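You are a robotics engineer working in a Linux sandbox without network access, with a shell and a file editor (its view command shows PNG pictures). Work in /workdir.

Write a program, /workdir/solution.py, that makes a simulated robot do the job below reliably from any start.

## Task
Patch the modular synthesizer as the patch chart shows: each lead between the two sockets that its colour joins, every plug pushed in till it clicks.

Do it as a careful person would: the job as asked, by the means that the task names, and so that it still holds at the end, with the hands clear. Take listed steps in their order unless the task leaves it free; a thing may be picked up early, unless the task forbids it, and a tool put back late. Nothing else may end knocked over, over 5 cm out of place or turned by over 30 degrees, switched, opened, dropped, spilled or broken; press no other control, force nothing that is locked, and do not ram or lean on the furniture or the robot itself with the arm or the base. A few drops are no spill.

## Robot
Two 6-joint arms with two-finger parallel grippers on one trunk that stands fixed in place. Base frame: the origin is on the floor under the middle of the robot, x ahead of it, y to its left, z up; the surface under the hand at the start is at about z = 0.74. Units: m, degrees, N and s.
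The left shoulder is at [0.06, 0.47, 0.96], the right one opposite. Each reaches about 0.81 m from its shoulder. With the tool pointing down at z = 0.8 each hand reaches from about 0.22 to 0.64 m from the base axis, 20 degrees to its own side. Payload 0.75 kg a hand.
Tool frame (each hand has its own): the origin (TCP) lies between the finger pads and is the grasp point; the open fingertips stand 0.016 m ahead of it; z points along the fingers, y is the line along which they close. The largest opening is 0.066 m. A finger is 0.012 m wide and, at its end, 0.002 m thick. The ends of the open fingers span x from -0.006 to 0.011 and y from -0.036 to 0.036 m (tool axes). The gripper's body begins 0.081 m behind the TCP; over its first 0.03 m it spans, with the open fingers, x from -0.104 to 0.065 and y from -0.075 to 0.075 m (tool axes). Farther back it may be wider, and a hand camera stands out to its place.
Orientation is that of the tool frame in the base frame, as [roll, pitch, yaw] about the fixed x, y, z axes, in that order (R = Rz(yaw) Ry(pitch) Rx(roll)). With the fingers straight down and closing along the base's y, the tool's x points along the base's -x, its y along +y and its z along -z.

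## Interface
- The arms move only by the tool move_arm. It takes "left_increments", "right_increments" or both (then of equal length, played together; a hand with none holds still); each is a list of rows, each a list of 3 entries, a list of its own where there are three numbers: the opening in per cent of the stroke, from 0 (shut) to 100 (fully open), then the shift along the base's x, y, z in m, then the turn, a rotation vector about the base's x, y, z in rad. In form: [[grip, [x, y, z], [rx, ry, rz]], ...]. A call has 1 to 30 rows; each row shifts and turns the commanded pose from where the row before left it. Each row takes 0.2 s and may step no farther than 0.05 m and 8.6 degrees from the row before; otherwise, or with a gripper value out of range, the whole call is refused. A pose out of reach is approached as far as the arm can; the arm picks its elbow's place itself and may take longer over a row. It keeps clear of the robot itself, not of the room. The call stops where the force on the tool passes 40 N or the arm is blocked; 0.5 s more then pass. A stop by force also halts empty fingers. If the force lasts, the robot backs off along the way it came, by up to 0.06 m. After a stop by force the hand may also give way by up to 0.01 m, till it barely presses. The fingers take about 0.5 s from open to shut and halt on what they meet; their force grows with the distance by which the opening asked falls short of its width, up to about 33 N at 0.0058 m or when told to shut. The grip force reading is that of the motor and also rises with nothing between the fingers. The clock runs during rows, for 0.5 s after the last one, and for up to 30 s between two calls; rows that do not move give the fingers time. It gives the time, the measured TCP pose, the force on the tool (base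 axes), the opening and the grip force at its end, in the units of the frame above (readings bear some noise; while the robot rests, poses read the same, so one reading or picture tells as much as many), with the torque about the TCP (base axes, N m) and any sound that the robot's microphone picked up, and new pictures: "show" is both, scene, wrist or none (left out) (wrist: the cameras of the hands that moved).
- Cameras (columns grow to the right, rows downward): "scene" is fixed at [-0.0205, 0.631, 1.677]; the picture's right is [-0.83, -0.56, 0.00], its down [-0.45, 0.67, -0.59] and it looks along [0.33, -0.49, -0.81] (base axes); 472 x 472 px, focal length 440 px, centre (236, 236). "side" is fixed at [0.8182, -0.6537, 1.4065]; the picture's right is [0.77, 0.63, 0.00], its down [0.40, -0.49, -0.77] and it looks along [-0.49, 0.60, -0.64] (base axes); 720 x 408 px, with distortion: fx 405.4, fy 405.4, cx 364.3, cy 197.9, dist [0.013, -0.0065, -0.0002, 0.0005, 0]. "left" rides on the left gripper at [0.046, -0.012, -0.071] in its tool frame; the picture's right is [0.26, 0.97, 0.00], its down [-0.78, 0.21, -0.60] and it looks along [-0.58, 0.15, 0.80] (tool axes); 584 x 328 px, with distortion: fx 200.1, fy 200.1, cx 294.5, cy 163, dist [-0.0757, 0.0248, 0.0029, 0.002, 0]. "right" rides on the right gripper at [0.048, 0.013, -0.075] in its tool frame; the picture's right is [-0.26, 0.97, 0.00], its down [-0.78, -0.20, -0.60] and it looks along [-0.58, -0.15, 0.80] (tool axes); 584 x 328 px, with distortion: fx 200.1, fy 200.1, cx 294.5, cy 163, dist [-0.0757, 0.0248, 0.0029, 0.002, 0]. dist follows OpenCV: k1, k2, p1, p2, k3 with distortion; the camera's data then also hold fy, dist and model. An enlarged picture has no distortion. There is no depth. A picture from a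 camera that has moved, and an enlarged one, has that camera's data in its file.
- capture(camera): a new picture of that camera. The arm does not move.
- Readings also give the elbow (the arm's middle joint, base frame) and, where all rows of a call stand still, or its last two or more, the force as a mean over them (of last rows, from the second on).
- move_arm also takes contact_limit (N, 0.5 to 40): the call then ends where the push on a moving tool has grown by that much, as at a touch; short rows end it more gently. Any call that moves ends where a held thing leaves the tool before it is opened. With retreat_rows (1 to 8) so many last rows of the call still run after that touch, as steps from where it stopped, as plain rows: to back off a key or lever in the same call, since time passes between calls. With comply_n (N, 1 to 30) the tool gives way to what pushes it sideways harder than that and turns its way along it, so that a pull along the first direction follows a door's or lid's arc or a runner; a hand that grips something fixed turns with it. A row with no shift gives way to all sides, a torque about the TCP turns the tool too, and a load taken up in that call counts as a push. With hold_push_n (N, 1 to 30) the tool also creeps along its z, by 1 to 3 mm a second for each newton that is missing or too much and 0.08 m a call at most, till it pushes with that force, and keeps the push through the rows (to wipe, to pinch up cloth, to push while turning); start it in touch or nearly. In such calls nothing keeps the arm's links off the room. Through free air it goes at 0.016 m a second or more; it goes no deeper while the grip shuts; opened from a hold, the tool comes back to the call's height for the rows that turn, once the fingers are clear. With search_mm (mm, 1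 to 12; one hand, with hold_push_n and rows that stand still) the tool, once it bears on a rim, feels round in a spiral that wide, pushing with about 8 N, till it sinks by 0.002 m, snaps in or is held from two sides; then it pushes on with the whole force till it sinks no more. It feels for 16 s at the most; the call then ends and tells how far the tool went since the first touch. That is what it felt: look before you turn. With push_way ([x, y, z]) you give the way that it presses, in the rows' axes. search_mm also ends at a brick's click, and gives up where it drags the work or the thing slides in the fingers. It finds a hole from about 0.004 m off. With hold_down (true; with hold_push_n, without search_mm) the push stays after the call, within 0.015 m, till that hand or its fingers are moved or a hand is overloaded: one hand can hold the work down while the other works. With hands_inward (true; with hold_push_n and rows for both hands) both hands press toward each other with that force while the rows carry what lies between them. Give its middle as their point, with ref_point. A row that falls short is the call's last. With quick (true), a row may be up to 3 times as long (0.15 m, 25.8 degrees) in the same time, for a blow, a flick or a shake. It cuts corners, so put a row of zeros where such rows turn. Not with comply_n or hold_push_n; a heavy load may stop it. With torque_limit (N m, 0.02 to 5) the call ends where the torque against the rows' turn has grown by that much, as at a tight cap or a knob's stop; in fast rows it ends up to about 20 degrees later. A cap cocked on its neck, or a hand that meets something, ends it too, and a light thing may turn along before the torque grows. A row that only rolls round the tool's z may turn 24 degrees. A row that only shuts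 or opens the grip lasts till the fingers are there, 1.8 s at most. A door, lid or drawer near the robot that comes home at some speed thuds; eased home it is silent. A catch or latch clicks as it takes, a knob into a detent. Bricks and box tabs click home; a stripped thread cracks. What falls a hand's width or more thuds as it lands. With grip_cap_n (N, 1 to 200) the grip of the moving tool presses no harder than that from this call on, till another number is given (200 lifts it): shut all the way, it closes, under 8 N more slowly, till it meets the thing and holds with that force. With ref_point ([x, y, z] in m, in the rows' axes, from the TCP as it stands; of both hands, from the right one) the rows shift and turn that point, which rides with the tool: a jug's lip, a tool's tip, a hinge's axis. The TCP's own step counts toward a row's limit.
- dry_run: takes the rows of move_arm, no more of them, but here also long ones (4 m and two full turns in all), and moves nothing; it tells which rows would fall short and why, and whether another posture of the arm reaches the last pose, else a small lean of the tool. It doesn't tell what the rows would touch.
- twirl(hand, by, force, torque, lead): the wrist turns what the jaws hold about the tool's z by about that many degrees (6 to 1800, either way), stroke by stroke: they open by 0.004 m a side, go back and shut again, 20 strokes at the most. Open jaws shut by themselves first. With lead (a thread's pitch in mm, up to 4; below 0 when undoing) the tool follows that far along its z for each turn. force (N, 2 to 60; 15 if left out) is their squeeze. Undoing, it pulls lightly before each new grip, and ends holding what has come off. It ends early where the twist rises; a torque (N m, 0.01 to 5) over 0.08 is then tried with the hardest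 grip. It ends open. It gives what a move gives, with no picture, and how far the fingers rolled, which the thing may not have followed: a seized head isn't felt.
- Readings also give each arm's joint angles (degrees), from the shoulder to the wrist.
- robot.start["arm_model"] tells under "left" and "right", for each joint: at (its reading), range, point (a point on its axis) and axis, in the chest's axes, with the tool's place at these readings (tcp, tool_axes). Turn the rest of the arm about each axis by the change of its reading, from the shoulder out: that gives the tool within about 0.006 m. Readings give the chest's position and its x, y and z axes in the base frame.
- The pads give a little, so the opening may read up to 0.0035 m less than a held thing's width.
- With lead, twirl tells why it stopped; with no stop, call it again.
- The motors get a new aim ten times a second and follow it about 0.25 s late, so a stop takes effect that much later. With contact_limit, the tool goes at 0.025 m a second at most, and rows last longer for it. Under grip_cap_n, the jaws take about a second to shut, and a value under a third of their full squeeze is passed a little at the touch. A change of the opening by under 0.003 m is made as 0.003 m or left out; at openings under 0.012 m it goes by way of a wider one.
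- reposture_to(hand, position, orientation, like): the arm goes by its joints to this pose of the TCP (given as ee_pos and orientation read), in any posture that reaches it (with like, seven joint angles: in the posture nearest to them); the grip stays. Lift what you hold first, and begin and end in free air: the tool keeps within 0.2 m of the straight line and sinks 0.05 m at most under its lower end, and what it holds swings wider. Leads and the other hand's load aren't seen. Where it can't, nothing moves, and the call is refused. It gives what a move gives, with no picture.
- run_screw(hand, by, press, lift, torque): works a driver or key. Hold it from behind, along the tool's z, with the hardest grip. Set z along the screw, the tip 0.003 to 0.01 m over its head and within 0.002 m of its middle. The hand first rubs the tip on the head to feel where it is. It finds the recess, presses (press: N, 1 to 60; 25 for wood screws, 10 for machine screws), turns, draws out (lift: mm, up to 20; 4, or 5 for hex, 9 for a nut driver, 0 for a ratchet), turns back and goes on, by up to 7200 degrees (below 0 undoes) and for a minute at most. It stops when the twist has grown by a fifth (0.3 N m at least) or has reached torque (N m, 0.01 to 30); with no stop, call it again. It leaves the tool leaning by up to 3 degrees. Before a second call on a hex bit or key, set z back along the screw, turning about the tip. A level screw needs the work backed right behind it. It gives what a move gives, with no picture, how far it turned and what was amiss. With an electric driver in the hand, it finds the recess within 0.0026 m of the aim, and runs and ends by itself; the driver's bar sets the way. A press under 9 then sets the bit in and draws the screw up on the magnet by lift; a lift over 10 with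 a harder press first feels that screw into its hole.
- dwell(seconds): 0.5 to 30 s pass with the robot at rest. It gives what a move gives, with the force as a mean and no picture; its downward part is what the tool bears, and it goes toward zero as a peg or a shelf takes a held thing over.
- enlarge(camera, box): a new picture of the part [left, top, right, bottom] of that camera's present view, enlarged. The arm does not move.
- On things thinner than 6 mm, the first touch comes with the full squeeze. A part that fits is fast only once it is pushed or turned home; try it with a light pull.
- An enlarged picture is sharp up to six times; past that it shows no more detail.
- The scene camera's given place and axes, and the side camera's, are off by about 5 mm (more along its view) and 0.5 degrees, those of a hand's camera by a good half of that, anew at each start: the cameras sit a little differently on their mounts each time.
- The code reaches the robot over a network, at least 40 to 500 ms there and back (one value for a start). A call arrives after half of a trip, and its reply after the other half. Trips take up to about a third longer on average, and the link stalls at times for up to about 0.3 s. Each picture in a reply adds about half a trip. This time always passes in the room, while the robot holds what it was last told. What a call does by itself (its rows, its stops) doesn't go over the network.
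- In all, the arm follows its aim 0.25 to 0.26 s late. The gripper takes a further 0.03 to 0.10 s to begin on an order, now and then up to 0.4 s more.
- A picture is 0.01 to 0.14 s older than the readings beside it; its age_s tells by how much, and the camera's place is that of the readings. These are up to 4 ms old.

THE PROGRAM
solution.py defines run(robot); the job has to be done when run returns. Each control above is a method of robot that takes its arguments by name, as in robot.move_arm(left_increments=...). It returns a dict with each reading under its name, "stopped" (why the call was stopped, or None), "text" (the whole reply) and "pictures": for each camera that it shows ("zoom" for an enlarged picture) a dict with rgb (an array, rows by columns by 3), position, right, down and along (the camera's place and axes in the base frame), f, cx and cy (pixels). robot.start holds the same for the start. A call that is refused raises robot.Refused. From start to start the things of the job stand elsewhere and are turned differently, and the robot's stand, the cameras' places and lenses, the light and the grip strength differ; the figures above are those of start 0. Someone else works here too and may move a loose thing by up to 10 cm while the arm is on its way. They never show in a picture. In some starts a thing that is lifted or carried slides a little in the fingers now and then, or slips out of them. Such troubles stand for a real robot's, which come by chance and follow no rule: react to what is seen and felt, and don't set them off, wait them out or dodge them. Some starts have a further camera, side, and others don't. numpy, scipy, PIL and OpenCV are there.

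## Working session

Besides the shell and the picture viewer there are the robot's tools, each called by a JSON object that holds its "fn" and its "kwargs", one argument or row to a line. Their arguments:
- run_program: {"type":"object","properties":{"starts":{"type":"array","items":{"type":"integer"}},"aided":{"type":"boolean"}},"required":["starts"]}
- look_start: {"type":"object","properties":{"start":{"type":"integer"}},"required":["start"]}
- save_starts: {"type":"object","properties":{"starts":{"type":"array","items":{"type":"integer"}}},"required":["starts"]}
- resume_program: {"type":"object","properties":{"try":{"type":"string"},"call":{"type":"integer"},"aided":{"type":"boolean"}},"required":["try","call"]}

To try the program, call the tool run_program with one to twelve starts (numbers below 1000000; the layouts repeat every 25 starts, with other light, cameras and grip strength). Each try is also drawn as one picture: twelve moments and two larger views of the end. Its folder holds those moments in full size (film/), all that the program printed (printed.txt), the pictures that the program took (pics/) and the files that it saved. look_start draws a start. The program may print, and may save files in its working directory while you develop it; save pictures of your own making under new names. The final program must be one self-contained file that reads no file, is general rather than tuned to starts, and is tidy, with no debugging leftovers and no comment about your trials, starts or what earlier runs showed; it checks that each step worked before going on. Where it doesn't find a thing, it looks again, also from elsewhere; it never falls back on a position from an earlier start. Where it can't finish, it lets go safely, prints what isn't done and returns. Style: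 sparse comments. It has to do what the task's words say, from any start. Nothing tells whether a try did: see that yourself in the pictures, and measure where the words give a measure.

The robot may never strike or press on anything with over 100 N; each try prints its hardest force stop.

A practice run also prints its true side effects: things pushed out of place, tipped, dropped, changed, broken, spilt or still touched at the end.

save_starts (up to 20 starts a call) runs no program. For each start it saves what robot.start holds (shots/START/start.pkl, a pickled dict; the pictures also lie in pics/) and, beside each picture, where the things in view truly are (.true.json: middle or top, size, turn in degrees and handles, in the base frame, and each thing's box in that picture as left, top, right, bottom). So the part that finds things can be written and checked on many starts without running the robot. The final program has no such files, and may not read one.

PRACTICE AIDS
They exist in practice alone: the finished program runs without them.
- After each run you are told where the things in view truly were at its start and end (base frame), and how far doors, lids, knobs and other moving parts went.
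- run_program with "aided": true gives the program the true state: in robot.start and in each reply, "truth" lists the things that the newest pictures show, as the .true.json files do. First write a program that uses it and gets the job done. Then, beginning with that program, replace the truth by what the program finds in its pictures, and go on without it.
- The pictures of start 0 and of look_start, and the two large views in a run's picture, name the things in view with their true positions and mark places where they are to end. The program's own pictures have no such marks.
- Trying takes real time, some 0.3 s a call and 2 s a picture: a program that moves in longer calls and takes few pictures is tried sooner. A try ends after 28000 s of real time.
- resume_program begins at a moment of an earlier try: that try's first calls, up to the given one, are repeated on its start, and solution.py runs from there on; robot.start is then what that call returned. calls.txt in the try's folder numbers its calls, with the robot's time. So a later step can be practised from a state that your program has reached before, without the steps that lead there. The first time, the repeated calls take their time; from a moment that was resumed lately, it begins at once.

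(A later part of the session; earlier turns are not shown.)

```bash
cd /workdir; sed -n 1,330p src/f_job.py
```

```text
# ---------------------------------------------------------------- finding loose plugs

class Finder(Rig):
    def __init__(self, robot):
        super().__init__(robot)
        self.hints = {colour: [] for colour in COLOURS}

    def case_distance(self, points):
        return box_distance((points - place(self.panel)) @ self.panel[:3, :3] * [1, 1, 0] - 0.03 * Z, CASE_LOW, CASE_HIGH)

    def support(self, view, ray):
        """Where a ray meets a barrel that lies on the synthesizer or on the table; None if it meets neither."""
        eye = place(view.pose)
        top, low = (eye + ray * (height + BARREL_RADIUS - eye[2]) / ray[2] for height in (place(self.panel)[2], self.table))
        point = top if self.case_distance(top) < 0 else low
        clear = self.chart_distance(np.linspace(eye, point, 80)).min() > 0.002
        return point if clear and 0.12 < point[0] < 0.85 and abs(point[1]) < 0.8 else None

    def locate(self, view, colour, guess):
        """A loose plug near a guessed place, with its score: lying flat if that fits, else in any pose."""
        ray = unit(guess - place(view.pose))
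        point, flat = self.support(view, ray), (None, -1)
        if point is not None:
            flat = fit_plug(view, colour, near(facing(point, X)), [0.002, 0.015, 0.015, 6.3, 0.2])
        if flat[1] > 0.8:
            return flat
        sight = facing(guess - 0.01 * ray, ray)
        plug, score = fit_plug(view, colour, lambda x: pose(apply(sight, x[..., None, :3])[..., 0, :]) @ rz(x[..., 3])
                               @ ry(np.pi / 2 + x[..., 4]), [0.015, 0.015, 0.05, 6.3, 1.6])
        return (plug, score - 0.1) if score - 0.1 > flat[1] and self.room(ends(plug)).min() > -0.006 else flat

    def spot(self, arm, view):
        """The loose plugs of the lead in work that a picture shows."""
        known = [self.seat(key) for key in self.seated if self.seated[key] == self.colour]
        known += [each.tool @ each.hold for each in self.arms if each.hold is not None]
        found = []
        for ray in barrels(view, self.colour, self.table + BARREL_RADIUS)[:6]:
            point = self.support(view, ray)
            if point is None or len(found + known) > 1 or any(hidden(view, point, plug, 0.004) for plug in known + found):
                continue
            plug, score = self.locate(view, self.colour, point)
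            note('   spot', self.colour, place(plug) * 1000, axis(plug), score) #dev
            if 0.45 < score < 0.85:
                plug, score = self.locate(self.zoom(arm, place(plug), 0.055), self.colour, place(plug))
                note('   spot zoomed', place(plug) * 1000, axis(plug), score) #dev
            if (score > 0.7 and view.shows(place(plug) + np.outer([-0.025, 0.025], axis(plug))).all()
                    and not any(hidden(view, place(plug), each) for each in known + found)):
                found.append(plug)
        return found

    def remember(self, view):
        """Notes where the leads that come later seem to lie."""
        for colour in [each for each in COLOURS if not self.hints[each] and each not in (self.colour, *self.seated.values())]:
            for ray in barrels(view, colour, self.table + BARREL_RADIUS)[:3]:
                point = self.support(view, ray)
                if point is not None and self.case_distance(point) > 0 and self.locate(view, colour, point)[1] > 0.7:
                    self.hints[colour] = [point]
                    break

    def covered(self, arm, view, points):
        """Which places the hand's camera sees well: near enough, clear of the fingers and with nothing in the way."""
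        sight = points - place(view.pose)
        local = sight @ arm.tool[:3, :3]
        free = self.room(points - np.array([0.02, 0.04, 0.07, 0.12])[:, None, None, None] * unit(sight)).min(0) > 0
        return (free & (norm(sight) < 0.45) & (local[..., 0] > -0.4 * local[..., 2])
                & view.shows(points, 0.03 * view.f[0] / norm(sight)[..., None]))

    def find(self, arms, views=14):
        """Loose plugs of the lead in work; looks at the likeliest place not yet seen till one is found."""
        points = vec(*np.mgrid[0.22:0.8:0.02, -0.72:0.73:0.02], self.table + BARREL_RADIUS)
        points[self.case_distance(points) < 0, 2] += PANEL_HEIGHT
        aside = points[..., 1] - place(self.panel)[1]
        hints, tether = self.hints[self.colour], self.other_end()
        if hints or tether is not None:
            odds = sum(np.exp(-norm((points - hint)[..., :2]) / 0.07) for hint in hints) + np.full(aside.shape, 0.002)
        else:
            odds = np.exp(-((points[..., 0] - 0.55) / 0.15) ** 2 - ((abs(aside) - 0.32) / 0.2) ** 2) + 0.01
        odds *= (self.chart_distance(points) > 0.005) * (1 if tether is None else norm(points - tether) < CORD + 0.08)
        odds *= np.max([arm.sign * aside > -0.15 for arm in arms], 0)
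        for turn in range(views):
            point = points.reshape(-1, 3)[blur(odds, 2.5).argmax()]
            arm = max(arms, key=lambda arm: arm.sign * (point - place(self.panel))[1])
            if len(arms) > 1:
                self.park(self.other(arm))
            arm.grip = STROKE
            odds *= np.where(norm((points - point)[..., :2]) < 0.05, 0.3, 1)
            try:
                view = self.look(arm, point, 0.27 if hints else 0.34, tilt=(8, 20, 0)[turn % 3] * DEG, aim=-15 * DEG)
            except Unreachable:
                continue
            odds *= np.where(self.covered(arm, view, points), 0.02, 1)
            self.remember(view)
            found = self.spot(arm, view)
            note('find', self.colour, point, [place(each) * 1000 for each in found]) #dev
            if found:
                others = [hint for hint in hints if len(found) < 2 and norm(hint - place(found[0])) > 0.1]
                self.hints[self.colour] = others[-1:] + [place(plug) for plug in found]
                return found
        raise Failed('no loose %s plug was found' % self.colour)


# ---------------------------------------------------------------- handling plugs

PAD = 0.0037
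# Places along a plug where the fingers close on it.
PIN_GRIP, NECK_GRIP, BARREL_GRIP, REAR_GRIP = 0.034, 0.011, -0.004, -0.009


def grasp(angle, along, depth):
    """A plug's pose in the tool's frame: its angle to the fingers, where on it they close, and where in them it lies."""
    return pose(vec(PAD, 0, depth)) @ ry(angle) @ pose(vec(0, 0, -along))


def grip_place(hold):
    return dot([PAD, 0, 0.008] - place(hold), axis(hold))


def grip_angle(hold):
    return np.arctan2(hold[0, 2], hold[2, 2])


def from_behind(hold):
    return 8 * DEG < grip_angle(hold) < 52 * DEG and grip_place(hold) < 0.008 and norm(np.cross(
        [PAD, 0, 0.006] - place(hold), axis(hold))) < 0.007


def fits(opening, hold):
    """Whether the fingers' opening is that of this grip."""
    return 0.0035 < opening < 0.0065 if grip_place(hold) > BARREL_END + 0.003 else 0.0115 < opening < 0.0155


def nearest_roll(plug, hold, tool):
    """The pose nearest to the tool's that holds the plug so."""
    tools = plug @ rz(np.linspace(-np.pi, np.pi, 1441)) @ inv(hold)
    return tools[norm(between(tool, tools)[:, 3:]).argmin()]


def posed(x):
    """A plug's pose from its place, heading and slope."""
    return pose(x[..., :3]) @ rz(x[..., 3]) @ ry(np.pi / 2 + x[..., 4])


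def dangling(tool, hold):
    """Soft cost of a hand's attitude: from behind, the cable has to hang away from the camera."""
    if from_behind(hold):
        return 5 * axis(tool, 1)[..., 2] ** 2 + 3 * over(-axis(tool, 0)[..., 2])
    return 2 * over(axis(tool)[..., 2] + 0.3)


class Handler(Finder):
    def ready_place(self, arm):
        """In front of the panel, so that the cable hangs clear of the sockets."""
        return apply(self.panel, [[-0.13, 0.08 * arm.sign, 0.13]])[0]

    def open_place(self, arm):
        return np.array([0.44, place(self.panel)[1] + 0.32 * arm.sign, self.table + BARREL_RADIUS])

    def clutter(self, view, plug):
        """Places around a plug where a cable or another plug lies."""
        points = place(plug) + vec(*np.mgrid[-0.06:0.06:0.0014, -0.06:0.06:0.0014], -0.004).reshape(-1, 3)
        points = points[rod_distance(points, *ends(plug)) < 0.022]
        points = points[sample(coloured(view), view.project(points)) > 0.5]
        return points[~hidden(view, points, plug, 0.002)]

    def plan_pick(self, arm, plug, by_pin=True, clutter=np.zeros((0, 3))):
        against = self.standing(self.other(arm))

        def tools(x):
            return plug @ rz(x[..., 0]) @ inv(grasp(x[..., 1], x[..., 3], x[..., 2]))

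        def cost(x, along, leeway, opening):
            tool = tools(x)
            q, before = arm.solve(tool), arm.solve(tool @ pose(-0.045 * Z))
            gap = self.clearance(self.body(arm, q, opening), against)
            local = abs(apply(inv(tool), clutter) - [PAD, 0, 0])
            caught = ((local[..., 0] < 0.008) & (local[..., 1] < opening / 2 + 0.004)).sum(-1)
            return (arm.awkward(q) + 30 * arm.strain(before) + 2000 * over(-gap) + 8 * axis(tool, 1)[..., 2] ** 2
                    + 0.5 * (x[..., 1] + 80 * DEG) ** 2 + 300 * over(x[..., 2] - 0.012) + 30 * abs(x[..., 2] - 0.004)
                    + 0.1 * ((x[..., 3] - along) / leeway) ** 4 + np.minimum(0.06 * caught, 1.5 + 0.01 * caught))

        pin, barrel = [(PIN_GRIP, 0.004, 0.022), (PIN_GRIP, 0.004, 0.014)], [(REAR_GRIP, 0.004, 0.027), (REAR_GRIP, 0.004, 0.022)]
        options = []
        for (along, leeway, opening), penalty in zip(pin + barrel if by_pin else barrel + pin, (0, 0.3, 1.5, 1.8)):
            if not options or min(options)[0] > penalty + 0.3:
                best, value = minimise(lambda x: cost(x, along, leeway, opening), [0, -75 * DEG, 0.009, along],
                                       [np.pi, 50 * DEG, 0.005, leeway], size=200, first=1000)
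                options.append((value + penalty, opening, best))
        value, opening, best = min(options)
        note('   pick plan', arm.side, best[:2] / DEG, best[2:] * 1000, opening, value, len(clutter), arm.solve(tools(best)) / DEG) #dev
        return value, tools(best), opening

    def pick(self, arm, plug, by_pin):
        value, tool, opening = self.plan_pick(arm, plug, by_pin)
        for _ in range(3):
            if value > 10:
                raise Failed('the %s plug cannot be reached' % self.colour)
            arm.grip = 0.045
            self.travel(arm, arm.solve(tool @ pose(-0.045 * Z)))
            view = self.zoom(arm, ends(plug), 0.025)
            plug, score = self.locate(view, self.colour, place(plug))
            if score < 0.7:
                raise Failed('the %s plug is not where it was' % self.colour)
            value, tool, opening = self.plan_pick(arm, plug, by_pin, self.clutter(view, plug))
            note('close', place(plug) * 1000, self.table * 1000, axis(plug), score, 'plan', value, opening * 1000) #dev
            miss = between(arm.tool, tool @ pose(-0.045 * Z))
            if value < 10 and norm(miss[:3]) < 0.035 and norm(miss[3:]) < 25 * DEG:
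                break
        else:
            raise Failed('no steady view of the %s plug' % self.colour)
        arm.grip = opening
        self.glide(arm, tool @ pose(-0.016 * Z))
        self.settle(arm, tool @ pose(-0.014 * Z), 0.0035)
        self.glide(arm, tool @ pose(0.001 * Z), 0.04)
        self.take(arm, plug, tool)
        self.hints[self.colour] = [hint for hint in self.hints[self.colour] if norm(hint - place(plug)) > 0.02] or [place(plug)]
        self.glide(arm, pose(0.05 * Z) @ arm.tool)
        self.inspect(arm)

    def take(self, arm, plug, tool):
        hold = inv(arm.tool) @ plug
        note('at grip', between(tool, arm.tool)[:3] * 1000, arm.wrench[:3]) #dev
        self.set_grip(arm, 0)
        note('gripped', arm.side, arm.opening * 1000, place(hold) * 1000) #dev
        if not fits(arm.opening, hold):
            self.let_go(arm)
            raise Failed('the %s hand missed the plug' % arm.side)
        arm.hold = arm.anchor = pose(place(hold) * [1, 0, 1]) @ ry(grip_angle(hold))

    def let_go(self, arm, back=0.05):
        arm.hold = None
        self.set_grip(arm, 0.026)
        self.glide(arm, arm.tool @ pose(-back * Z))

    def inspect(self, arm, also=np.zeros((0, 3))):
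        """Measures where the plug lies in the fingers."""
        arm.unsure = True
        if not fits(arm.opening, arm.anchor):
            raise Failed('the %s hand has lost its grip on the plug' % arm.side)
        for margin, spread in ((0.018, 3.0), (0.04, 3.6)):
            view = self.zoom(arm, np.vstack([ends(arm.tool @ arm.hold), also]), margin)
            plug, score = fit_plug(view, self.colour, slipped(arm.tool @ arm.anchor, grip_place(arm.anchor)),
                                   np.full(5, spread), True)
            hold = inv(arm.tool) @ plug
            note('in hand', arm.side, place(hold) * 1000, float(grip_angle(hold) / DEG), 'along', grip_place(hold) * 1000, 'score', score, arm.opening * 1000) #dev
            if score > 0.6:
                arm.hold, arm.unsure = hold, False
                return view
        raise Failed('the plug was not seen in the %s hand' % arm.side)

    def carry(self, arm, home, more=lambda plugs, body: 0):
        """Brings the held plug near a place; more adds to the cost of a pose."""
        against = self.standing(self.other(arm))

        def joints(x):
            return arm.solve(posed(x) @ rz(x[..., 5]) @ inv(arm.hold))

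        def cost(x):
            q = joints(x)
            body = self.body(arm, q, hold=arm.hold)
            return (arm.awkward(q) + 200 * over(0.04 - self.clearance(body, against)) + dangling(arm.forward(q), arm.hold)
                    + 0.2 * x[..., 3] ** 2 + x[..., 4] ** 2 + 60 * norm(x[..., :3] - home) ** 2 + more(posed(x), body))

        best, value = minimise(cost, np.r_[home, 0, 0.2, 0], [0.08, 0.1, 0.06, 1.5, 0.6, np.pi], size=150, first=800)
        note('carry', arm.side, best[:3] * 1000, best[3:] / DEG, value) #dev
        self.travel(arm, joints(best))

    def trailing(self, mate, held):
        """Where a lead's loose plug ends up when the other one is carried to a place."""
        toward = (held - boot(mate)) * [1, 1, 0]
        drag = norm(toward) - np.sqrt(over(CORD ** 2 - (held[2] - self.table) ** 2))
        return facing(place(mate) + drag * unit(toward), -unit(toward)) if drag > 0.01 else mate

    def tow(self, arm, mate):
        """Draws the lead's other plug into the open if it would be left where the hand can hardly get at it."""
        if self.plan_pick(arm, self.trailing(mate, self.ready_place(arm)))[0] > 1.2:
            goal = self.open_place(arm)
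            self.carry(arm, goal + 0.2 * unit((goal - place(mate)) * [1, 1, 0]) + 0.33 * Z)
            mate = facing(goal, X)
        self.hints[self.colour] = [place(self.trailing(mate, self.ready_place(arm)))]

    def put_down(self, arm):
        """Lays the plug on the open table, its pin pointing ahead."""
        home, tether, against = self.open_place(arm), self.other_end(arm), self.standing(self.other(arm))
        if tether is None and self.hints[self.colour]:
            tether = self.hints[self.colour][-1]

        def tools(x):
            return posed(x) @ rz(x[..., 5]) @ inv(arm.hold)

        def cost(x):
            q, plug = arm.solve(tools(x)), ends(posed(x))
            gap = self.clearance(self.body(arm, q, 0.026, arm.hold), against)
            out = arm.awkward(q) + 2000 * over(0.002 - gap) + 100 * (x[..., 2] - self.table) + 10 * norm(x[..., :3] - home) ** 2
            out += 60 * over(0.06 - self.case_distance(plug)).max(-1) + 0.5 * x[..., 3] ** 2 + 2 * axis(tools(x), 1)[..., 2] ** 2
            return out if tether is None else out + 60 * over(norm(plug[..., 0, :] - tether) - LEASH)

        best, value = minimise(cost, np.r_[home + [-0.06, -0.1 * arm.sign, 0.02], 0, 0.4, 0], [0.15, 0.25, 0.025, 1, 0.7, np.pi], rounds=20)
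        note('put down', arm.side, best[:3] * 1000, best[3:] / DEG, value) #dev
        self.travel(arm, arm.solve(pose(0.06 * Z) @ tools(best)))
        self.glide(arm, tools(best), 0.06)
        self.hints[self.colour].append(best[:3])
        self.let_go(arm)

    def plan_handover(self, giver, hold):
        taker, tether, home = self.other(giver), self.other_end(giver), self.ready_place(giver)

        def joints(x):
            tools = (giver, posed(x) @ rz(x[..., 5]) @ inv(giver.hold)), (taker, posed(x) @ rz(x[..., 6]) @ inv(hold))
            return [arm.solve(tool @ pose(-back * Z)) for arm, tool in tools for back in (0, 0.045)]

        def cost(x):
            give, after, take, before = joints(x)
            a, b = self.body(giver, give, 0.022), self.body(taker, take, 0.032)
            eye = place(taker.forward(before) @ taker.mount)
            sight = np.linspace(eye, x[..., :3], 6, axis=-2)[..., :5, :], np.full(5, 0.008)
            out = giver.awkward(give) + taker.awkward(take) + 30 * taker.strain(before) + 10 * giver.strain(after)
            out += 200 * (over(0.03 - self.clearance(a)) + over(0.03 - self.clearance(b)) + over(0.012 - apart(a, b)))
            out += 40 * (over(0.028 - np.minimum(apart(bulk(a), b), apart(a, bulk(b)))) + over(-apart(sight, a)))
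            out += dangling(giver.forward(give), giver.hold) + dangling(taker.forward(take), hold)
            out += 0.3 * x[..., 3] ** 2 + 2 * (x[..., 4] - 0.35) ** 2 + 30 * norm(x[..., :3] - home) ** 2
            # So that the turn toward the socket leaves the cable on the giver's side.
            out += from_behind(hold) * over(-taker.sign * take[..., 5])
            return out if tether is None else out + 40 * over(norm(boot(posed(x)) - tether) - LEASH)

        best, value = minimise(cost, np.r_[home, 0, 0.35, 0, np.pi], [0.06, 0.08, 0.04, 1, 0.4, np.pi, 0.5 if from_behind(hold) else np.pi],
                               rounds=18, size=150, first=1000)
        note('handover plan', best[:3] * 1000, best[3:] / DEG, value, joints(best)[0] / DEG, joints(best)[2] / DEG) #dev
        return value, joints(best)
```

```bash
cd /workdir; sed -n 331,640p src/f_job.py
```

```text
    def hand_over(self, giver, hold):
        taker = self.other(giver)
        value, (give, _, take, before) = self.plan_handover(giver, hold)
        if value > 2.5:
            giver.unsure = True
            raise Failed('the plug cannot be passed on as the %s hand holds it' % giver.side)
        if apart(self.body(giver, give, hold=giver.hold), self.standing(taker)) < 0.03:
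            self.park(taker)
        planned = giver.hold
        self.travel(giver, give)
        self.inspect(giver)
        if norm(ends(giver.hold) - ends(planned)).max() > 0.012:
            return
        taker.grip = 0.04
        self.travel(taker, before)
        plug = giver.tool @ giver.hold
        seen, score = fit_plug(self.zoom(taker, ends(plug), 0.02), self.colour, near(plug), [0.005, 0.005, 0.005, 0.08, 0.08], True)
        note('taker sees', between(plug, seen)[:3] * 1000, between(plug, seen)[3:] / DEG, score) #dev
        if score > 0.65:
            plug = seen
        else:
            self.inspect(giver)
            plug = giver.tool @ giver.hold
        tool = nearest_roll(plug, hold, taker.forward(take))
        taker.grip = 0.03
        self.glide(taker, tool @ pose(-0.025 * Z))
        self.glide(taker, tool, 0.05)
        self.settle(taker, tool, 0.0025)
        snap(self, place(plug), 0.25) #dev
        self.take(taker, plug, tool)
        self.let_go(giver)
        self.inspect(taker)


# ---------------------------------------------------------------- the job

def shoulder_hold(angle):
    """The fingers shut on the boot, their tips against the back of the barrel."""
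    return pose([0.0075, 0, 0.0163]) @ ry(angle) @ pose(0.0183 * Z)


def behind_hold(angle):
    return grasp(angle, BARREL_GRIP, 0.004)


def reach_order(arm, key):
    """Sockets far from an arm come first, so that it need not reach over a plug."""
    return 3 * arm.sign * SOCKETS[key][1]


class Job(Handler):
    def __init__(self, robot):
        super().__init__(robot)
        self.patch, self.unclicked, self.single = {}, set(), False

    def plan_insert(self, arm, key, holds=behind_hold):
        """Cost, tool's pose and grip angle for a plug that is home; holds gives the grip for an angle."""
        ring = place(self.seat(key)) - BARREL_END * Z
        others = np.array([place(self.seat(each)) + z * Z for each in self.seated if each != key for z in (0, 0.02, 0.04)] + [Z]) - ring

        def tools(x):
            return self.seat(key) @ rz(x[..., 0]) @ inv(holds(x[..., 1]))

        def cost(x):
            tool = tools(x)
            q, before = arm.solve(tool), arm.solve(pose(0.08 * Z) @ tool)
            gap = self.clearance(self.body(arm, q, 0.024), without=key)
            sight = unit(place(tool @ arm.mount) + 0.044 * Z - ring)[..., None, :]
            blocked = over(0.018 - np.where(dot(others, sight) > 0, norm(np.cross(others, sight)), 1)).max(-1)
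            return (arm.awkward(q) + arm.awkward(before) + 300 * over(0.004 - gap) + 40 * blocked
                    + 3 * (x[..., 1] - 25 * DEG) ** 2 + 30 * over(abs(x[..., 1] - 30 * DEG) - 13 * DEG))

        best, value = minimise(cost, [0, 33 * DEG], [np.pi, 15 * DEG], rounds=8, size=100, first=500)
        note('insert plan', arm.side, key, best / DEG, value, arm.solve(tools(best)) / DEG) #dev
        return value, tools(best), grip_angle(holds(best[1]))

    def stand_by(self, arm, key, tool):
        """Brings the second plug of a lead within its reach of the socket, out of the other hand's way."""
        other = self.other(arm)
        bodies = [self.body(other, other.solve(each), 0.03, other.hold) for each in (tool, pose(0.09 * Z) @ tool)]
        tethers = np.array([boot(self.seat(key)), boot(self.seat(key)) + 0.09 * Z, self.other_end(arm)])
        self.carry(arm, self.ready_place(arm) + 0.07 * arm.sign * Y, lambda plugs, body: (
            sum(100 * over(0.06 - apart(body, each)) for each in bodies)
            + 60 * over(norm(boot(plugs)[..., None, :] - tethers) - LEASH + 0.02).max(-1)))

    def line_up(self, arm, key):
        """The tool's pose with its plug home in the socket, from a picture of both; also the ring's pose and the picture."""
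        ring = self.panel @ pose(SOCKETS[key])
        view = self.inspect(arm, [place(ring)])
        if not from_behind(arm.hold):
            raise Failed('the plug has slipped in the fingers')
        seen, share = centre_ring(view, ring, arm.tool @ arm.hold)
        note('ring', place(inv(ring) @ seen) * 1000, share, 'tip', apply(inv(seen), ends(arm.tool @ arm.hold))[1] * 1000) #dev
        ring = seen if share > 0.3 else ring
        return nearest_roll(ring @ pose(BARREL_END * Z) @ ry(np.pi), arm.hold, arm.tool), ring, view

    def press(self, arm, home, force, sway, advance=0.003):
        """Pushes straight down while rocking the plug, so that no side load jams it; gives the way left to home."""
        height = place(arm.tool - home)[2] - advance
        joints = arm.solve(pose(height * Z) @ home)
        friction = 0.8 * PLAY * np.sign(arm.solve(pose((height - 0.004) * Z) @ home) - joints) * [0, 1, 1, 0, 0, 0]
        turn, radius = np.arange(12) * np.pi / 4, sway * np.array([0.4, 0.8, 1, 1, 1, 1, 0.8, 0.6, 0.5, 0.4, 0.2, 0])
        commands = joints - arm.offset - sag(joints) + friction + arm.yielding(
            joints, vec(radius * np.cos(turn), radius * np.sin(turn), -force, 0, 0, 0))
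        commands += np.outer(over(1 - np.arange(1, 13) / 3), arm.command - commands[-1])
        self.drive(arm, commands)
        note('press', force, (place(arm.tool) - place(home)) * 1000, arm.wrench[:3], self.clicks) #dev
        return place(arm.tool - home)[2]

    def free_side(self, arm, view, ring):
        """A step from the ring's middle to where no cable lies."""
        turn = np.arange(16) * np.pi / 8
        steps = 0.009 * vec(np.cos(turn), np.sin(turn), 0)
        points = place(ring) + steps[:, None] * np.array([0.4, 0.7, 1, 1.3])[:, None] + 0.002 * Z
        cable = np.where(hidden(view, points, arm.tool @ arm.hold), 0.1, sample(coloured(view), view.project(points))).mean(1)
        return steps[ndimage.gaussian_filter1d(cable, 1.5, mode='wrap').argmin()]

    def enter(self, arm, key):
        """Sets the pin into the socket; gives the tool's pose with the plug home."""
        error = np.zeros(3)
        for attempt in range(5):
            home, ring, view = self.line_up(arm, key)
            home = pose(-error) @ home
            above = pose((PIN_LENGTH + 0.014) * Z) @ home
            if norm(ends(arm.tool @ arm.hold) - ends(above @ arm.hold)).max() > 0.007:
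                self.glide(arm, above, 0.04)
                home, ring, view = self.line_up(arm, key)
                home = pose(-error) @ home
            # After a miss the pin slides in from the side, which shoves a cable off the hole.
            aside = self.free_side(arm, view, ring) * (attempt % 2)
            self.glide(arm, pose(aside + (PIN_LENGTH + 0.006) * Z) @ home, 0.04)
            self.settle(arm, pose(aside + (PIN_LENGTH + 0.005) * Z) @ home, 0.0018)
            if aside.any():
                self.glide(arm, pose(aside + PIN_LENGTH * Z) @ home, 0.02)
                self.glide(arm, pose(PIN_LENGTH * Z) @ home, 0.01)
            self.glide(arm, pose((PIN_LENGTH - 0.003) * Z) @ home, 0.02)
            left = place(arm.tool - home)[2]
            note('down', (place(arm.tool) - place(home)) * 1000, arm.wrench[:3]) #dev
            for _ in range(3):
                before, left = left, self.press(arm, home, 2.5, 2, 0.004)
                if left < PIN_LENGTH - 0.006 or before - left < 0.001:
                    break
            if left < PIN_LENGTH - 0.006:
                return home
            # The tip rests on the ring, which tells its distance from the camera better than a picture does.
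            self.relax(arm)
            _, ring, view = self.line_up(arm, key)
            sight = ends(arm.tool @ arm.hold)[1] + PIN_RADIUS * Z - place(view.pose)
            error = sight * ((place(ring) + PIN_RADIUS * Z - place(view.pose))[2] / sight[2] - 1)
            note('stalled', error * 1000) #dev
            error *= norm(error) < 0.004
            self.glide(arm, pose(0.014 * Z) @ arm.tool, 0.04)
        raise Failed('the pin did not find its socket')

    def push_home(self, arm, key, home, forces):
        clicks = self.clicks
        try:
            for force in forces:
                if self.press(arm, home, force, 4) < -0.005 or self.clicks > clicks:
                    break
            self.relax(arm)
        finally:
            if self.clicks > clicks:
                self.unclicked.discard(key)
            self.let_go(arm, 0.07)
        snap(self, place(self.panel) + [-0.05, 0, 0], 0.3) #dev

    def insert(self, arm, key):
        tool = self.plan_insert(arm, key, lambda _: arm.hold)[1]
        if self.other(arm).hold is None:
            self.park(self.other(arm))
        else:
            self.stand_by(self.other(arm), key, tool)
        above = arm.solve(pose((PIN_LENGTH + 0.06) * Z) @ tool)
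        if self.panel_moved(arm, self.view(arm, self.travel(arm, above, show='wrist'))):
            return
        if abs(above - arm.joints).max() > 0.1:
            self.travel(arm, above)
        self.inspect(arm)
        if from_behind(arm.hold):
            self.glide(arm, pose((PIN_LENGTH + 0.014) * Z) @ nearest_roll(self.seat(key), arm.hold, tool))
            checkpoint(self) #dev
            home = self.enter(arm, key)
            self.seated[key] = self.colour
            self.unclicked.add(key)
            self.push_home(arm, key, home, BARREL_FORCES)

    def standing_plug(self, view, key):
        """How far a plug stands out of its socket, with the picture's score."""
        plug, score = fit_plug(view, self.seated[key], near(self.seat(key) @ pose(-0.008 * Z)), [0.002, 0.002, 0.03, 0.05, 0.05], True)
        note('stands', key, place(inv(self.seat(key)) @ plug) * 1000, score) #dev
        return place(plug - self.seat(key))[2], score

    def drive_home(self, key):
        """Pushes on the back of a plug that stands in its socket but has not clicked."""
        plans = [(*self.plan_insert(arm, key, shoulder_hold)[:2], arm) for arm in self.arms if arm.hold is None]
        _, home, arm = min(plans, key=lambda plan: plan[0])
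        if self.other(arm).hold is None:
            self.park(self.other(arm))
        arm.grip = 0.03
        self.travel(arm, arm.solve(pose(0.02 * Z) @ home @ pose(-0.035 * Z)))
        height, score = self.standing_plug(self.zoom(arm, ends(self.seat(key)), 0.025), key)
        if score < 0.55 or height > PIN_LENGTH - 0.002:
            self.hints[self.seated.pop(key)].append(place(self.seat(key)))
            self.unclicked.discard(key)
            raise Failed('the plug does not stand in its socket')
        self.glide(arm, pose((max(height, 0) + 0.003) * Z) @ home, 0.04)
        self.settle(arm, pose((max(height, 0) + 0.003) * Z) @ home, 0.0015)
        self.set_grip(arm, 0)
        note('on boot', arm.opening * 1000) #dev
        self.push_home(arm, key, home, SHOULDER_FORCES)
        if key in self.unclicked:
            if abs(height) > 0.0015:
                raise Failed('the plug did not click')
            self.unclicked.discard(key)

    def choose(self, keys, handy):
        """The plan, arm and socket to go on with; handy is the arm that can get the plug soonest."""
        plans = [(self.plan_insert(arm, key), arm, key) for key in keys for arm in self.arms]
        return min(plans, key=lambda p: p[0][0] + 1.2 * (p[1] is not handy) + reach_order(*p[1:]))

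    def fetch(self, arms, keys, views=14):
        """Picks up a loose plug: by its pin for the other arm, by its barrel if it has to come back to this one."""
        plugs = self.find(arms, views)
        choices = [min(((self.plan_pick(arm, plug)[0] + norm(place(plug) - arm.shoulder), arm, plug) for arm in arms),
                       key=lambda choice: choice[0]) for plug in plugs]
        # Of two easy ones the harder first, as the other is drawn along.
        choices.sort(key=lambda choice: -choice[0] if choice[0] < 1.6 else choice[0])
        _, arm, plug = choices[0]
        if self.other(arm).hold is None:
            self.park(self.other(arm))
        self.pick(arm, plug, self.choose(keys, self.other(arm))[1] is not arm)
        if len(choices) > 1:
            self.tow(arm, choices[1][2])

    def step(self, keys):
        """Takes the lead in work one move nearer to its open sockets."""
        holders = sorted((arm for arm in self.arms if arm.hold is not None), key=lambda arm: not from_behind(arm.hold))
        if not holders:
            return self.fetch(self.arms, keys)
        holder, other = holders[0], self.other(holders[0])
        by_pin = grip_place(holder.hold) > BARREL_END
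        if from_behind(holder.hold):
            value, key = min((self.plan_insert(holder, key, lambda _: holder.hold)[0] + reach_order(holder, key), key) for key in keys)
            if value < 4:
                if len(keys) > 1 and other.hold is None and not self.single:
                    self.single = True
                    return self.fetch([other], [each for each in keys if each != key], 4)
                return self.insert(holder, key)
        (_, _, angle), arm, _ = self.choose(keys, other if by_pin else holder)
        if other.hold is not None:
            self.put_down(other)
        elif arm is other and by_pin:
            self.hand_over(holder, behind_hold(angle))
        elif arm is holder and not by_pin:
            self.hand_over(holder, grasp(-80 * DEG, PIN_GRIP + 0.001, 0.008))
        else:
            self.put_down(holder)

    def recover(self, start_over):
        """Gets the hands out of contact, and empties those whose grip is in doubt."""
        for arm in self.arms:
            if arm.hold is not None and arm.opening < 0.0015:
                arm.hold = None
                self.hints[self.colour].append(place(arm.tool))
            if arm.hold is None and arm.grip < 0.01:
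                self.set_grip(arm, 0.026)
            if self.clearance(self.standing(arm)) < 0.02:
                self.glide(arm, pose(0.05 * Z) @ arm.tool)
        for arm in self.arms:
            if arm.hold is not None and (start_over or arm.unsure):
                self.put_down(arm)

    def patch_lead(self, colour):
        self.colour, self.single, troubles, pending = colour, False, 0, False
        for _ in range(24):
            keys = [key for key in self.patch[colour] if key not in self.seated]
            loose = [key for key in self.patch[colour] if key in self.unclicked]
            try:
                if pending:
                    self.recover(troubles % 3 == 0)
                    pending = False
                if troubles >= MOST_TROUBLES or not keys + loose:
                    break
                checkpoint(self) #dev
                self.drive_home(loose[0]) if loose else self.step(keys)
            except Failed as trouble:
                print('%s lead: %s' % (colour, trouble))
                note('TROUBLE', trouble) #dev
                snap(self, place(self.panel), 0.5) #dev
                troubles, pending = troubles + 1, True
                if troubles > MOST_TROUBLES + 1:
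                    break

    def work(self):
        if not self.patch:
            self.calibrate()
            self.patch = self.read_chart()
        # Near sockets first: the cables hang toward the robot.
        for colour in sorted(self.patch, key=lambda c: (sorted(-row for _, row in self.patch[c])[::-1], -max(self.patch[c])[0])):
            self.patch_lead(colour)
        for arm in self.arms:
            self.park(arm)


BARREL_FORCES, SHOULDER_FORCES, MOST_TROUBLES = (7, 12, 17, 20, 23, 25), (6, 14, 20, 25, 29, 32), 6
```

```bash
cd /workdir; cat src/d_plug.py; cat dev/tc.py; cat dev/x11.py dev/harness.py; sed -n 1,45p src/c_panel.py
```

```text
# ---------------------------------------------------------------- plugs
# A plug's pose has its origin in the middle of the barrel and z toward the tip of the pin.

BARREL_RADIUS, BARREL_END, PIN_RADIUS, TIP, BOOT_END = 0.00725, 0.018, 0.003175, 0.048, -0.0285
PIN_LENGTH = TIP - BARREL_END
# A lead's length between its plugs, and how far apart they may be held.
CORD, LEASH = 0.39, 0.33
PLUG_BALLS = np.array([[0, 0, z, BARREL_RADIUS if z < BARREL_END else PIN_RADIUS]
                       for z in (-0.022, -0.011, 0, 0.011, 0.024, 0.034, 0.045)])
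RUN_WEIGHTS = np.array([1, 1, 0.5, 0.4, 0.7, 0.7, 0.5, 0.5, 0.6])
WOOD = 0.42 + 0.67j
# Each colour's chroma, where it begins on the way there from the table's, and its least brightness unless fingers shade it.
COLOURS = {'red': (2.05 + 0.4j, 0.55, 35), 'orange': (1.55 + 1.4j, 0.5, 80), 'yellow': (0.55 + 1.95j, 0.45, 85),
           'green': (-1 + 1.1j, 0.42, 25), 'blue': (-0.75 - 0.95j, 0.68, 25)}


def boot(plug):
    return place(plug) + BOOT_END * axis(plug)


def ends(plug):
    return apply(plug, np.outer([BOOT_END, TIP], Z))


def hidden(view, points, plug, margin=0.0012):
    """Which points lie behind the plug, as the camera sees them."""
    along = np.arange(-0.027, TIP - 0.002, 0.002)
    rod = apply(plug, np.outer(along, Z)) - place(view.pose)
    gaps = norm(np.cross(unit(points - place(view.pose))[..., None, :], rod))
    return (gaps < np.where(along < BARREL_END - 0.001, BARREL_RADIUS, PIN_RADIUS) + margin).any(-1)


def colour_cast(rgb):
    rgb = blur(rgb, 1)
    off = chroma(rgb[rgb.max(2) > 130]) - WOOD
    off = off[abs(off) < 0.4]
    return complex(np.median(off.real), np.median(off.imag)) if len(off) > 2000 else 0


def colour_map(view, colour, shaded=False):
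    middle, begin, least = COLOURS[colour]
    rgb = blur(view.rgb, 0.7)
    way = (chroma(rgb) - view.cast - WOOD) / (middle - WOOD)
    aside = abs(way.imag) * abs(middle - WOOD) / (0.42 + 2.5 / (rgb.min(2) + 4))
    return (np.clip(0.5 + (way.real - begin) / 0.22, 0, 1) * np.clip(2.5 - 2 * aside, 0, 1)
            * np.clip(2 * rgb.max(2) / (12 if shaded else least) - 1.5, 0, 1)).astype(np.float32)


def coloured(view):
    return np.max([colour_map(view, colour) for colour in COLOURS], 0)


def outline(plugs, view, count, girth=1.0, pin_girth=None):
    """Pixels along the barrel's outline in four runs, then, with pin_girth, five runs for pin and boot; and their normals."""
    middle, along = place(plugs)[..., None, :], axis(plugs)[..., None, :]
    sight = place(view.pose) - middle
    height = dot(sight, along)
    toward = sight - height[..., None] * along
    distance, toward, share = norm(toward), unit(toward), (np.arange(count) + 0.5) / count
    side = np.cross(along, toward)

    def run(z, radius, angle):
        z, radius, angle = (part[..., None] for part in np.broadcast_arrays(z, radius, angle, share)[:3])
        return middle + z * along + radius * (np.cos(angle) * toward + np.sin(angle) * side)

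    def graze(radius):
        return np.arccos(np.minimum(radius / distance, 1))

    def flanks(back, front, thin, thick):
        return [run(back + t * (front - back), thin + t * (thick - thin), sign * graze(thick))
                for t, sign in ((share, 1), (1 - share, -1))]

    def rim(z, radius, seen, t):
        return run(z, radius, np.where(seen, graze(radius) + t * 2 * (np.pi - graze(radius)), graze(radius) * (1 - 2 * t)))

    radius = 0.0071 * girth
    runs = flanks(-0.017, 0.0175, radius, radius) + [rim(BARREL_END, radius, height > BARREL_END, share),
                                                     rim(-0.0181, 0.93 * radius, height < -BARREL_END, 1 - share)]
    if pin_girth:
        radius, ball = 0.0031 * pin_girth, middle + (TIP - PIN_RADIUS) * along
        ahead = unit(np.cross(side, unit(place(view.pose) - ball)))
        turn = (share[:, None] - 0.5) * 2.4
        runs += flanks(0.026, 0.044, radius, radius) + flanks(-0.027, -0.021, 0.003, 0.0039)
        runs += [ball - 0.003 * (np.cos(turn) * ahead + np.sin(turn) * side)]
    pixels = view.project(np.stack(runs, -3))
    return pixels, unit(np.gradient(pixels, axis=-2))[..., ::-1] * [-1, 1]


def near(base, pivot=0.0):
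    """Poses near base, from three shifts and two turns about a point on the plug's axis."""
    return lambda x: base @ pose(x[..., :3] + pivot * Z) @ rx(x[..., 3]) @ ry(x[..., 4]) @ pose(-pivot * Z)


def slipped(base, pivot):
    """Poses of a plug between the fingers; values of 3 stand for a large slip, values of 1 for the usual play."""
    return lambda x: near(base, pivot)(np.sinh(x[..., :5]) * [0.0009, 0.00018, 0.0016, 0.005, 0.09])


class PlugPicture:
    """Judges how well poses of a plug of one colour agree with a picture."""

    def __init__(self, view, colour, about, shaded):
        self.view, self.shaded = view, shaded
        self.radius = view.f[0] * BARREL_RADIUS / max((inv(view.pose) @ np.r_[about, 1])[2], 0.03)
        self.colour = colour_map(view, colour, shaded)
        self.soft = blur(self.colour, max(0.2 * self.radius, 0.5))
        self.light = blur(view.rgb.max(2), max(0.08 * self.radius, 0.5))
        self.smooth = 16 * np.sqrt(blur(view.rgb, 0.8) + 6)

    def agreement(self, plugs):
        pixels, normals = outline(plugs, self.view, 6)
        reach = max(0.3 * self.radius, 1.2) * normals
        contrast = (sample(self.soft, pixels - reach) - sample(self.soft, pixels + reach)).mean(-1) @ [0.3, 0.3, 0.2, 0.2]
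        spots = self.view.project(apply(plugs, np.outer([-0.011, 0, 0.011, -0.032, -0.036, 0.032, 0.036, -0.025, 0.025], Z)))
        colour, light = sample(self.colour, spots), np.log(sample(self.light, spots) + 20)
        tail = colour[..., 3:5].mean(-1) - colour[..., 5:7].mean(-1) + np.clip(light[..., 8] - light[..., 7], -1, 1)
        return contrast + 0.2 * colour[..., :3].mean(-1) + 0.1 * tail

    def crispness(self, plugs):
        """The share of the outline that lies on edges, of whatever colour."""
        pixels, normals = outline(plugs, self.view, 5, 1, 1)
        step = max(0.14 * self.radius, 1.2)
        samples = [sample(self.smooth, pixels + k * step * normals) for k in (-2.5, -1, 1, 2.5)]
        inner, edge, outer = norm(np.diff(samples, axis=0))
        return (over(edge - np.maximum(inner, outer) / 2) / (edge + 12)).mean(-1) @ RUN_WEIGHTS / RUN_WEIGHTS.sum()

    def score(self, plugs):
        if not self.shaded:
            return self.agreement(plugs)
        # Seen end on, any bright patch would fit.
        end_on = over(abs(dot(unit(place(plugs) - place(self.view.pose)), axis(plugs))) - 0.9)
        return self.agreement(plugs) + 2 * (self.crispness(plugs) - 0.25) - 5 * end_on

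    def contour(self, plug, girths=(0, 0)):
        return map(np.nan_to_num, outline(plug, self.view, 12, 1 + girths[0], 1 + girths[1]))

    def edges(self, plug, girths, width):
        """The edges nearest to the outline, with their normals and weights."""
        pixels, normals = self.contour(plug, girths)
        across = np.linspace(-1, 1, 41) * max(width * self.radius, 2.5)
        line = pixels[..., None, :] + across[:, None] * normals[..., None, :]
        slope = norm(np.gradient(sample(self.smooth, line), across, axis=2))
        peak = (slope * np.exp(-1.5 * (across / across[-1]) ** 2)).argmax(2)[..., None]
        top = np.take_along_axis(slope, peak, 2)
        share = over(slope - 0.5 * top) * (abs(across - across[peak]) < 2.5) + 1e-9
        colour = sample(self.colour, line)
        weight = np.clip(top[..., 0] / 5 - 0.4, 0, 1) * ((line > 2) & (line < self.view.size - 3)).all((2, 3))
        weight[:4] *= np.clip(2 * (colour[:4, :, :8].mean(2) - colour[:4, :, -4:].mean(2)), 0.4 * self.shaded, 1)
        weight[4:] *= 1 - colour[4:].max(2)
        return pixels + normals * (share @ across / share.sum(2))[..., None], normals, weight * RUN_WEIGHTS[:, None]


def fit_plug(view, colour, model, spread, shaded=False):
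    """The best of the model's poses for five values within about spread, and a score that is 1 or more if sure."""
    picture, spread = PlugPicture(view, colour, place(model(np.zeros(5))), shaded), np.array(spread, float)
    values = minimise(lambda x: 0.1 * ((x / spread) ** 2).sum(-1) - picture.score(model(x)), np.zeros(5), spread, rounds=16)[0]
    # The barrel is faceted, so its width as seen is an unknown as well.
    values, doubt = np.r_[values, 0, 0], np.r_[spread / 2, 0.03, 0.03]
    for width in (0.5, 0.35, 0.2, 0.15)[shaded:]:
        found, normals, weight = picture.edges(model(values), values[5:], width)

        def misfit(x):
            gaps = dot(next(picture.contour(model(x), x[5:])) - found, normals) / (0.3 + 0.06 * width * picture.radius)
            return np.r_[x / doubt, (0.5 * weight * np.sign(gaps) * np.sqrt(np.log1p(gaps ** 2))).ravel()]

        values = least_squares(misfit, values, x_scale=np.minimum(doubt, 0.05), max_nfev=12).x
    return model(values), float(picture.score(model(values)))


def barrels(view, colour, height):
    """Rays to the patches of a colour that are too thick to be cable, the thickest first."""
    thick = ndimage.distance_transform_edt(cv2.morphologyEx(
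        (colour_map(view, colour) > 0.35).astype(np.uint8), cv2.MORPH_CLOSE, np.ones((3, 3))))
    thick = blur(thick, 1.5)
    peaks = np.argwhere((thick == ndimage.maximum_filter(thick, 7)) & (thick > 1.2))
    if not len(peaks):
        return []
    rays = view.rays(peaks[:, ::-1])
    reach = (height - place(view.pose)[2]) / np.minimum(rays[:, 2], -0.05)
    ratio = thick[tuple(peaks.T)] * reach * (rays @ axis(view.pose)) / view.f[0] / BARREL_RADIUS
    return [rays[i] for i in np.argsort(-ratio) if 0.5 < ratio[i] < 2.5]
from lib import *
import re
def cable_on(view, ring, plug):
    steps = vec(*np.mgrid[-0.016:0.0161:0.0008, -0.016:0.0161:0.0008], 0).reshape(-1, 3)
    steps = steps[(norm(steps) < 0.016) & ~hidden(view, place(ring) + steps, plug, 0.0018)]
    rgb = sample(blur(view.rgb, 0.8), view.project(place(ring) + steps))
    tint, band = chroma(rgb), abs(norm(steps) - 0.0062) < 0.0016
    white = tint[band][np.argsort(-rgb[band].min(1))[:20]].mean()
    odd = tint[band & (abs(tint - white) > 0.55)]
    if len(odd) < 4: return len(odd), None, None
    cable = steps[abs(tint - complex(np.median(odd.real), np.median(odd.imag))) < 0.5, :2]
    across = np.r_[np.linalg.eigh(np.cov(cable.T))[1][:, 0], 0]
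    offset = cable.mean(0) @ across[:2]
    return len(odd), across * np.sign(offset), abs(offset)
ims=[];lab=[];N=[]
for run in sorted(glob.glob('/workdir/runs/018_*')):
    run=os.path.basename(run); items={}; hold=None
    if run[-2:] in('58',): continue
    for l in open(f'/workdir/runs/{run}/notes.txt'):
        m=re.match(r'\[(\d+) \d+s\] in hand (\w+) \[(.*)\] (\S+) along',l)
        if m: hold=pose(np.array(m[3].split(),float)/1000)@ry(float(m[4])*DEG)
        m=re.match(r'\[(\d+) \d+s\] ring \[(.*?)\] (\S+) tip \[(.*)\]',l)
        if m and float(m[3])>0.1 and 8<float(m[4].split()[2])<20: items[int(m[1])]=(hold,np.array(m[4].split(),float)/1000)
    J=state(run)
    for i,s,v,z in views(run,J):
        if i in items and z:
            hold,tip=items[i]; plug=getattr(J,s).tool@hold; P=state(run,i).panel
            ring=pose(ends(plug)[1]-P[:3,:3]@tip,P[:3,:3]); n,way,off=cable_on(v,ring,plug); N.append(n)
            if n>=1:
                im=np.ascontiguousarray((255*(v.rgb/255.)**.7).astype(np.uint8)[...,::-1]); c=v.project(place(ring)[None])[0]
                if way is not None:
                    a,b=v.project(place(ring)+np.outer([off-0.0075,0.016],way)).astype(int); cv2.arrowedLine(im,tuple(a.tolist()),tuple(b.tolist()),(255,0,255),1,cv2.LINE_AA)
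                im=np.pad(im,((60,60),(60,60),(0,0))); x,y=c.astype(int); ims.append(cv2.resize(im[y:y+120,x:x+120],(240,240))); lab.append('%s %d n%d'%(run[-2:],i,n))
print(len(N),sorted(N)[-25:]); montage(ims[:21],7,'/workdir/view/m1.png',0.9,lab)
def experiment(robot):
    J=Job(robot); J.work(); note('DONE',len(J.seated),J.unclicked); print('DONE',len(J.seated),J.unclicked,robot.time); checkpoint(J)
    for arm in J.arms:
        if arm.hold is not None: J.put_down(arm); J.park(arm)
    for arm in J.arms:
        arm.grip=STROKE
        for aside,swing,tilt in ((0.06,0,45),(0.03,-25,35)):
            point=apply(J.panel,[[-0.02,aside*arm.sign,0.02]])[0]
            J.look(arm,point,0.2,azimuth=np.arctan2(*(point-arm.shoulder)[1::-1])+swing*DEG*arm.sign,tilt=tilt*DEG)
            for key in sorted(J.seated):
                if SOCKETS[key][1]*arm.sign>-0.01: J.standing_plug(J.zoom(arm,ends(J.seat(key)),0.025),key)
        J.park(arm)
    snap(J,place(J.panel),0.25)


# ======== development harness ========
import pickle, time, traceback, os
np.set_printoptions(precision=2, suppress=True, linewidth=220)


def _pack(reply):
    out = dict(reply)
    out['pictures'] = {k: dict(p, rgb=cv2.imencode('.png', np.ascontiguousarray(p['rgb']))[1]) for k, p in reply.get('pictures', {}).items()}
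    return out


class Recorder:
    def __init__(self, robot):
        self.inner, self.start, self.Refused, self.n, self.time = robot, robot.start, robot.Refused, globals().get('FIRST', 0), 0
        self.file = open('log.pkl', 'wb'); pickle.dump(dict(_pack(robot.start), first=self.n), self.file)
        self.last = robot.start

    def __getattr__(self, name):
        def call(**k):
            r = getattr(self.inner, name)(**k); self.n += 1
            pickle.dump((name, k, _pack(r)), self.file); self.file.flush()
            self.time = r.get('time', self.time); self.last = r
            x = [l for l in r['text'].split('\n') if not l.startswith(('left_', 'right_', 'chest', 'time', 'left joints', 'right joints', 'truth'))]
            if x and name == 'move_arm': note('#', r['stopped'], [l[:400] for l in x])
            return r
        return call


_REC = [None]
def note(*a):
    r = _REC[0]
    line = ' '.join([('[%d %.0fs]' % (r.n, r.time)) if r else ''] + [('%.2f' % x) if isinstance(x, float) else str(x) for x in a])
    with open('notes.txt', 'a') as f: f.write(line + '\n')
    if os.environ.get('ECHO'): print(line)


def checkpoint(job):
    if not hasattr(job.robot, 'file'): return
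    r = job.robot; job.robot = None
    pickle.dump({k: v for k, v in job.__dict__.items()} if False else _plain(job), open('state_%d.pkl' % r.n, 'wb')); job.robot = r
    note('checkpoint')


def _plain(x, memo=None):
    memo = {} if memo is None else memo
    if id(x) in memo: return memo[id(x)]
    if type(x).__module__ == Rig.__module__:
        out = memo[id(x)] = {'__class__': type(x).__name__}
        out.update({k: _plain(v, memo) for k, v in x.__dict__.items() if k != 'rgb'}); return out
    if isinstance(x, list): return [_plain(v, memo) for v in x]
    if isinstance(x, dict): return {k: _plain(v, memo) for k, v in x.items()}
    return x


def _rich(x, memo):
    if id(x) in memo: return memo[id(x)]
    if isinstance(x, dict) and '__class__' in x:
        out = memo[id(x)] = object.__new__(globals()[x['__class__']])
        out.__dict__.update({k: _rich(v, memo) for k, v in x.items() if k != '__class__'}); return out
    if isinstance(x, list): return [_rich(v, memo) for v in x]
    if isinstance(x, dict): return {k: _rich(v, memo) for k, v in x.items()}
    return x


def restore(path, robot):
    job = _rich(pickle.load(open(path, 'rb')), {}); job.robot = robot
    return job


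def snap(job, point, half=0.2):
    if not hasattr(job.robot, 'file'): return
    """Outside pictures for the developer."""
    for cam in (['side'] if 'side' in _CAMS else ['scene']):
        v = View(_CAMS[cam], camera_pose(_CAMS[cam])); u = v.project(np.array([point]))[0]; r = v.f[0] * half / norm(point - place(v.pose))
        box = np.r_[np.clip(u - r, 0, v.size - 10), np.clip(u + r, 10, v.size)].astype(int).tolist()
        p = job.robot.enlarge(camera=cam, box=box)['pictures']['zoom']
        cv2.imwrite('snap_%03d_%s.jpg' % (job.robot.n, cam), p['rgb'][..., ::-1])


_CAMS = {}
def run(robot):
    _REC[0] = rec = robot if type(robot).__name__ in ('Replay', 'Sim') else Recorder(robot)
    _CAMS.update(robot.start['pictures'] if 'CAMS' not in globals() else CAMS)
    try:
        experiment(rec)
    except Exception:
        note(traceback.format_exc()); print(traceback.format_exc().split('\n')[-2])


# ---------------------------------------------------------------- the panel

SOCKETS = {(column, row): np.array([0.023 - 0.046 * row, 0.132 - 0.066 * column, 0])
           for column in range(5) for row in range(3) if (column, row) not in ((0, 2), (3, 2))}
RINGS = np.array(list(SOCKETS.values()))
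KNOBS = np.array([[0.064, 0.132 - 0.066 * column, 0] for column in range(5)])
CASE_LOW, CASE_HIGH = np.array([-0.11, -0.178, -0.07]), np.array([0.11, 0.178, 0.001])
PANEL_HEIGHT, RING_RADIUS = 0.061, 0.0086


def ring_map(image, step):
    """How much each place of a rectified picture looks like a socket's white ring."""
    reach = int(0.0125 / step)
    radius = np.hypot(*np.mgrid[-reach:reach + 1, -reach:reach + 1]) * step
    ring = np.clip((0.0083 - radius) / step + 0.5, 0, 1) * np.clip((radius - 0.0035) / step + 0.5, 0, 1)
    disc = (radius < 0.0118).astype(np.float32)
    ring = blur(ring, 0.0008 / step)
    ring = (ring - (ring * disc).sum() / disc.sum()) * disc
    white = image.min(2).astype(np.float32)
    spread = cv2.filter2D(white * white, -1, disc) - cv2.filter2D(white, -1, disc) ** 2 / disc.sum()
    return cv2.filter2D(white, -1, ring / np.sqrt((ring * ring).sum())) / np.sqrt(over(spread) + 64 * disc.sum())


def find_rings(view, plane, half, step=0.001, least=0.6):
    image, grid = view.rectify(plane, half, step)
    score = ring_map(image, step)
    peaks = (score == ndimage.maximum_filter(score, int(0.009 / step))) & (score > least)
    found = []
    for i, j in np.argwhere(peaks[1:-1, 1:-1]) + 1:
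        fine = [(a - c) / min(a - 2 * b + c, -1e-6) / 2 for a, b, c in (score[i - 1:i + 2, j], score[i, j - 1:j + 2])]
        found.append(grid[i, j] + step * np.r_[fine, 0])
    return np.reshape(found, (-1, 3))


def centre_ring(view, ring, plug):
    """Moves a ring's pose onto its outline in the picture; also gives the share of the outline that was seen."""
    white, radius = blur(view.rgb.min(2), 0.7), RING_RADIUS
    turn = np.linspace(0, 2 * np.pi, 60, endpoint=False)
    way = vec(np.cos(turn), np.sin(turn), 0)
    for reach in (0.004, 0.002, 0.001):
        across = np.linspace(-reach, reach, 33)
        points = apply(ring, way[:, None] * (radius + across)[:, None])
        values = sample(white, view.project(points))
```

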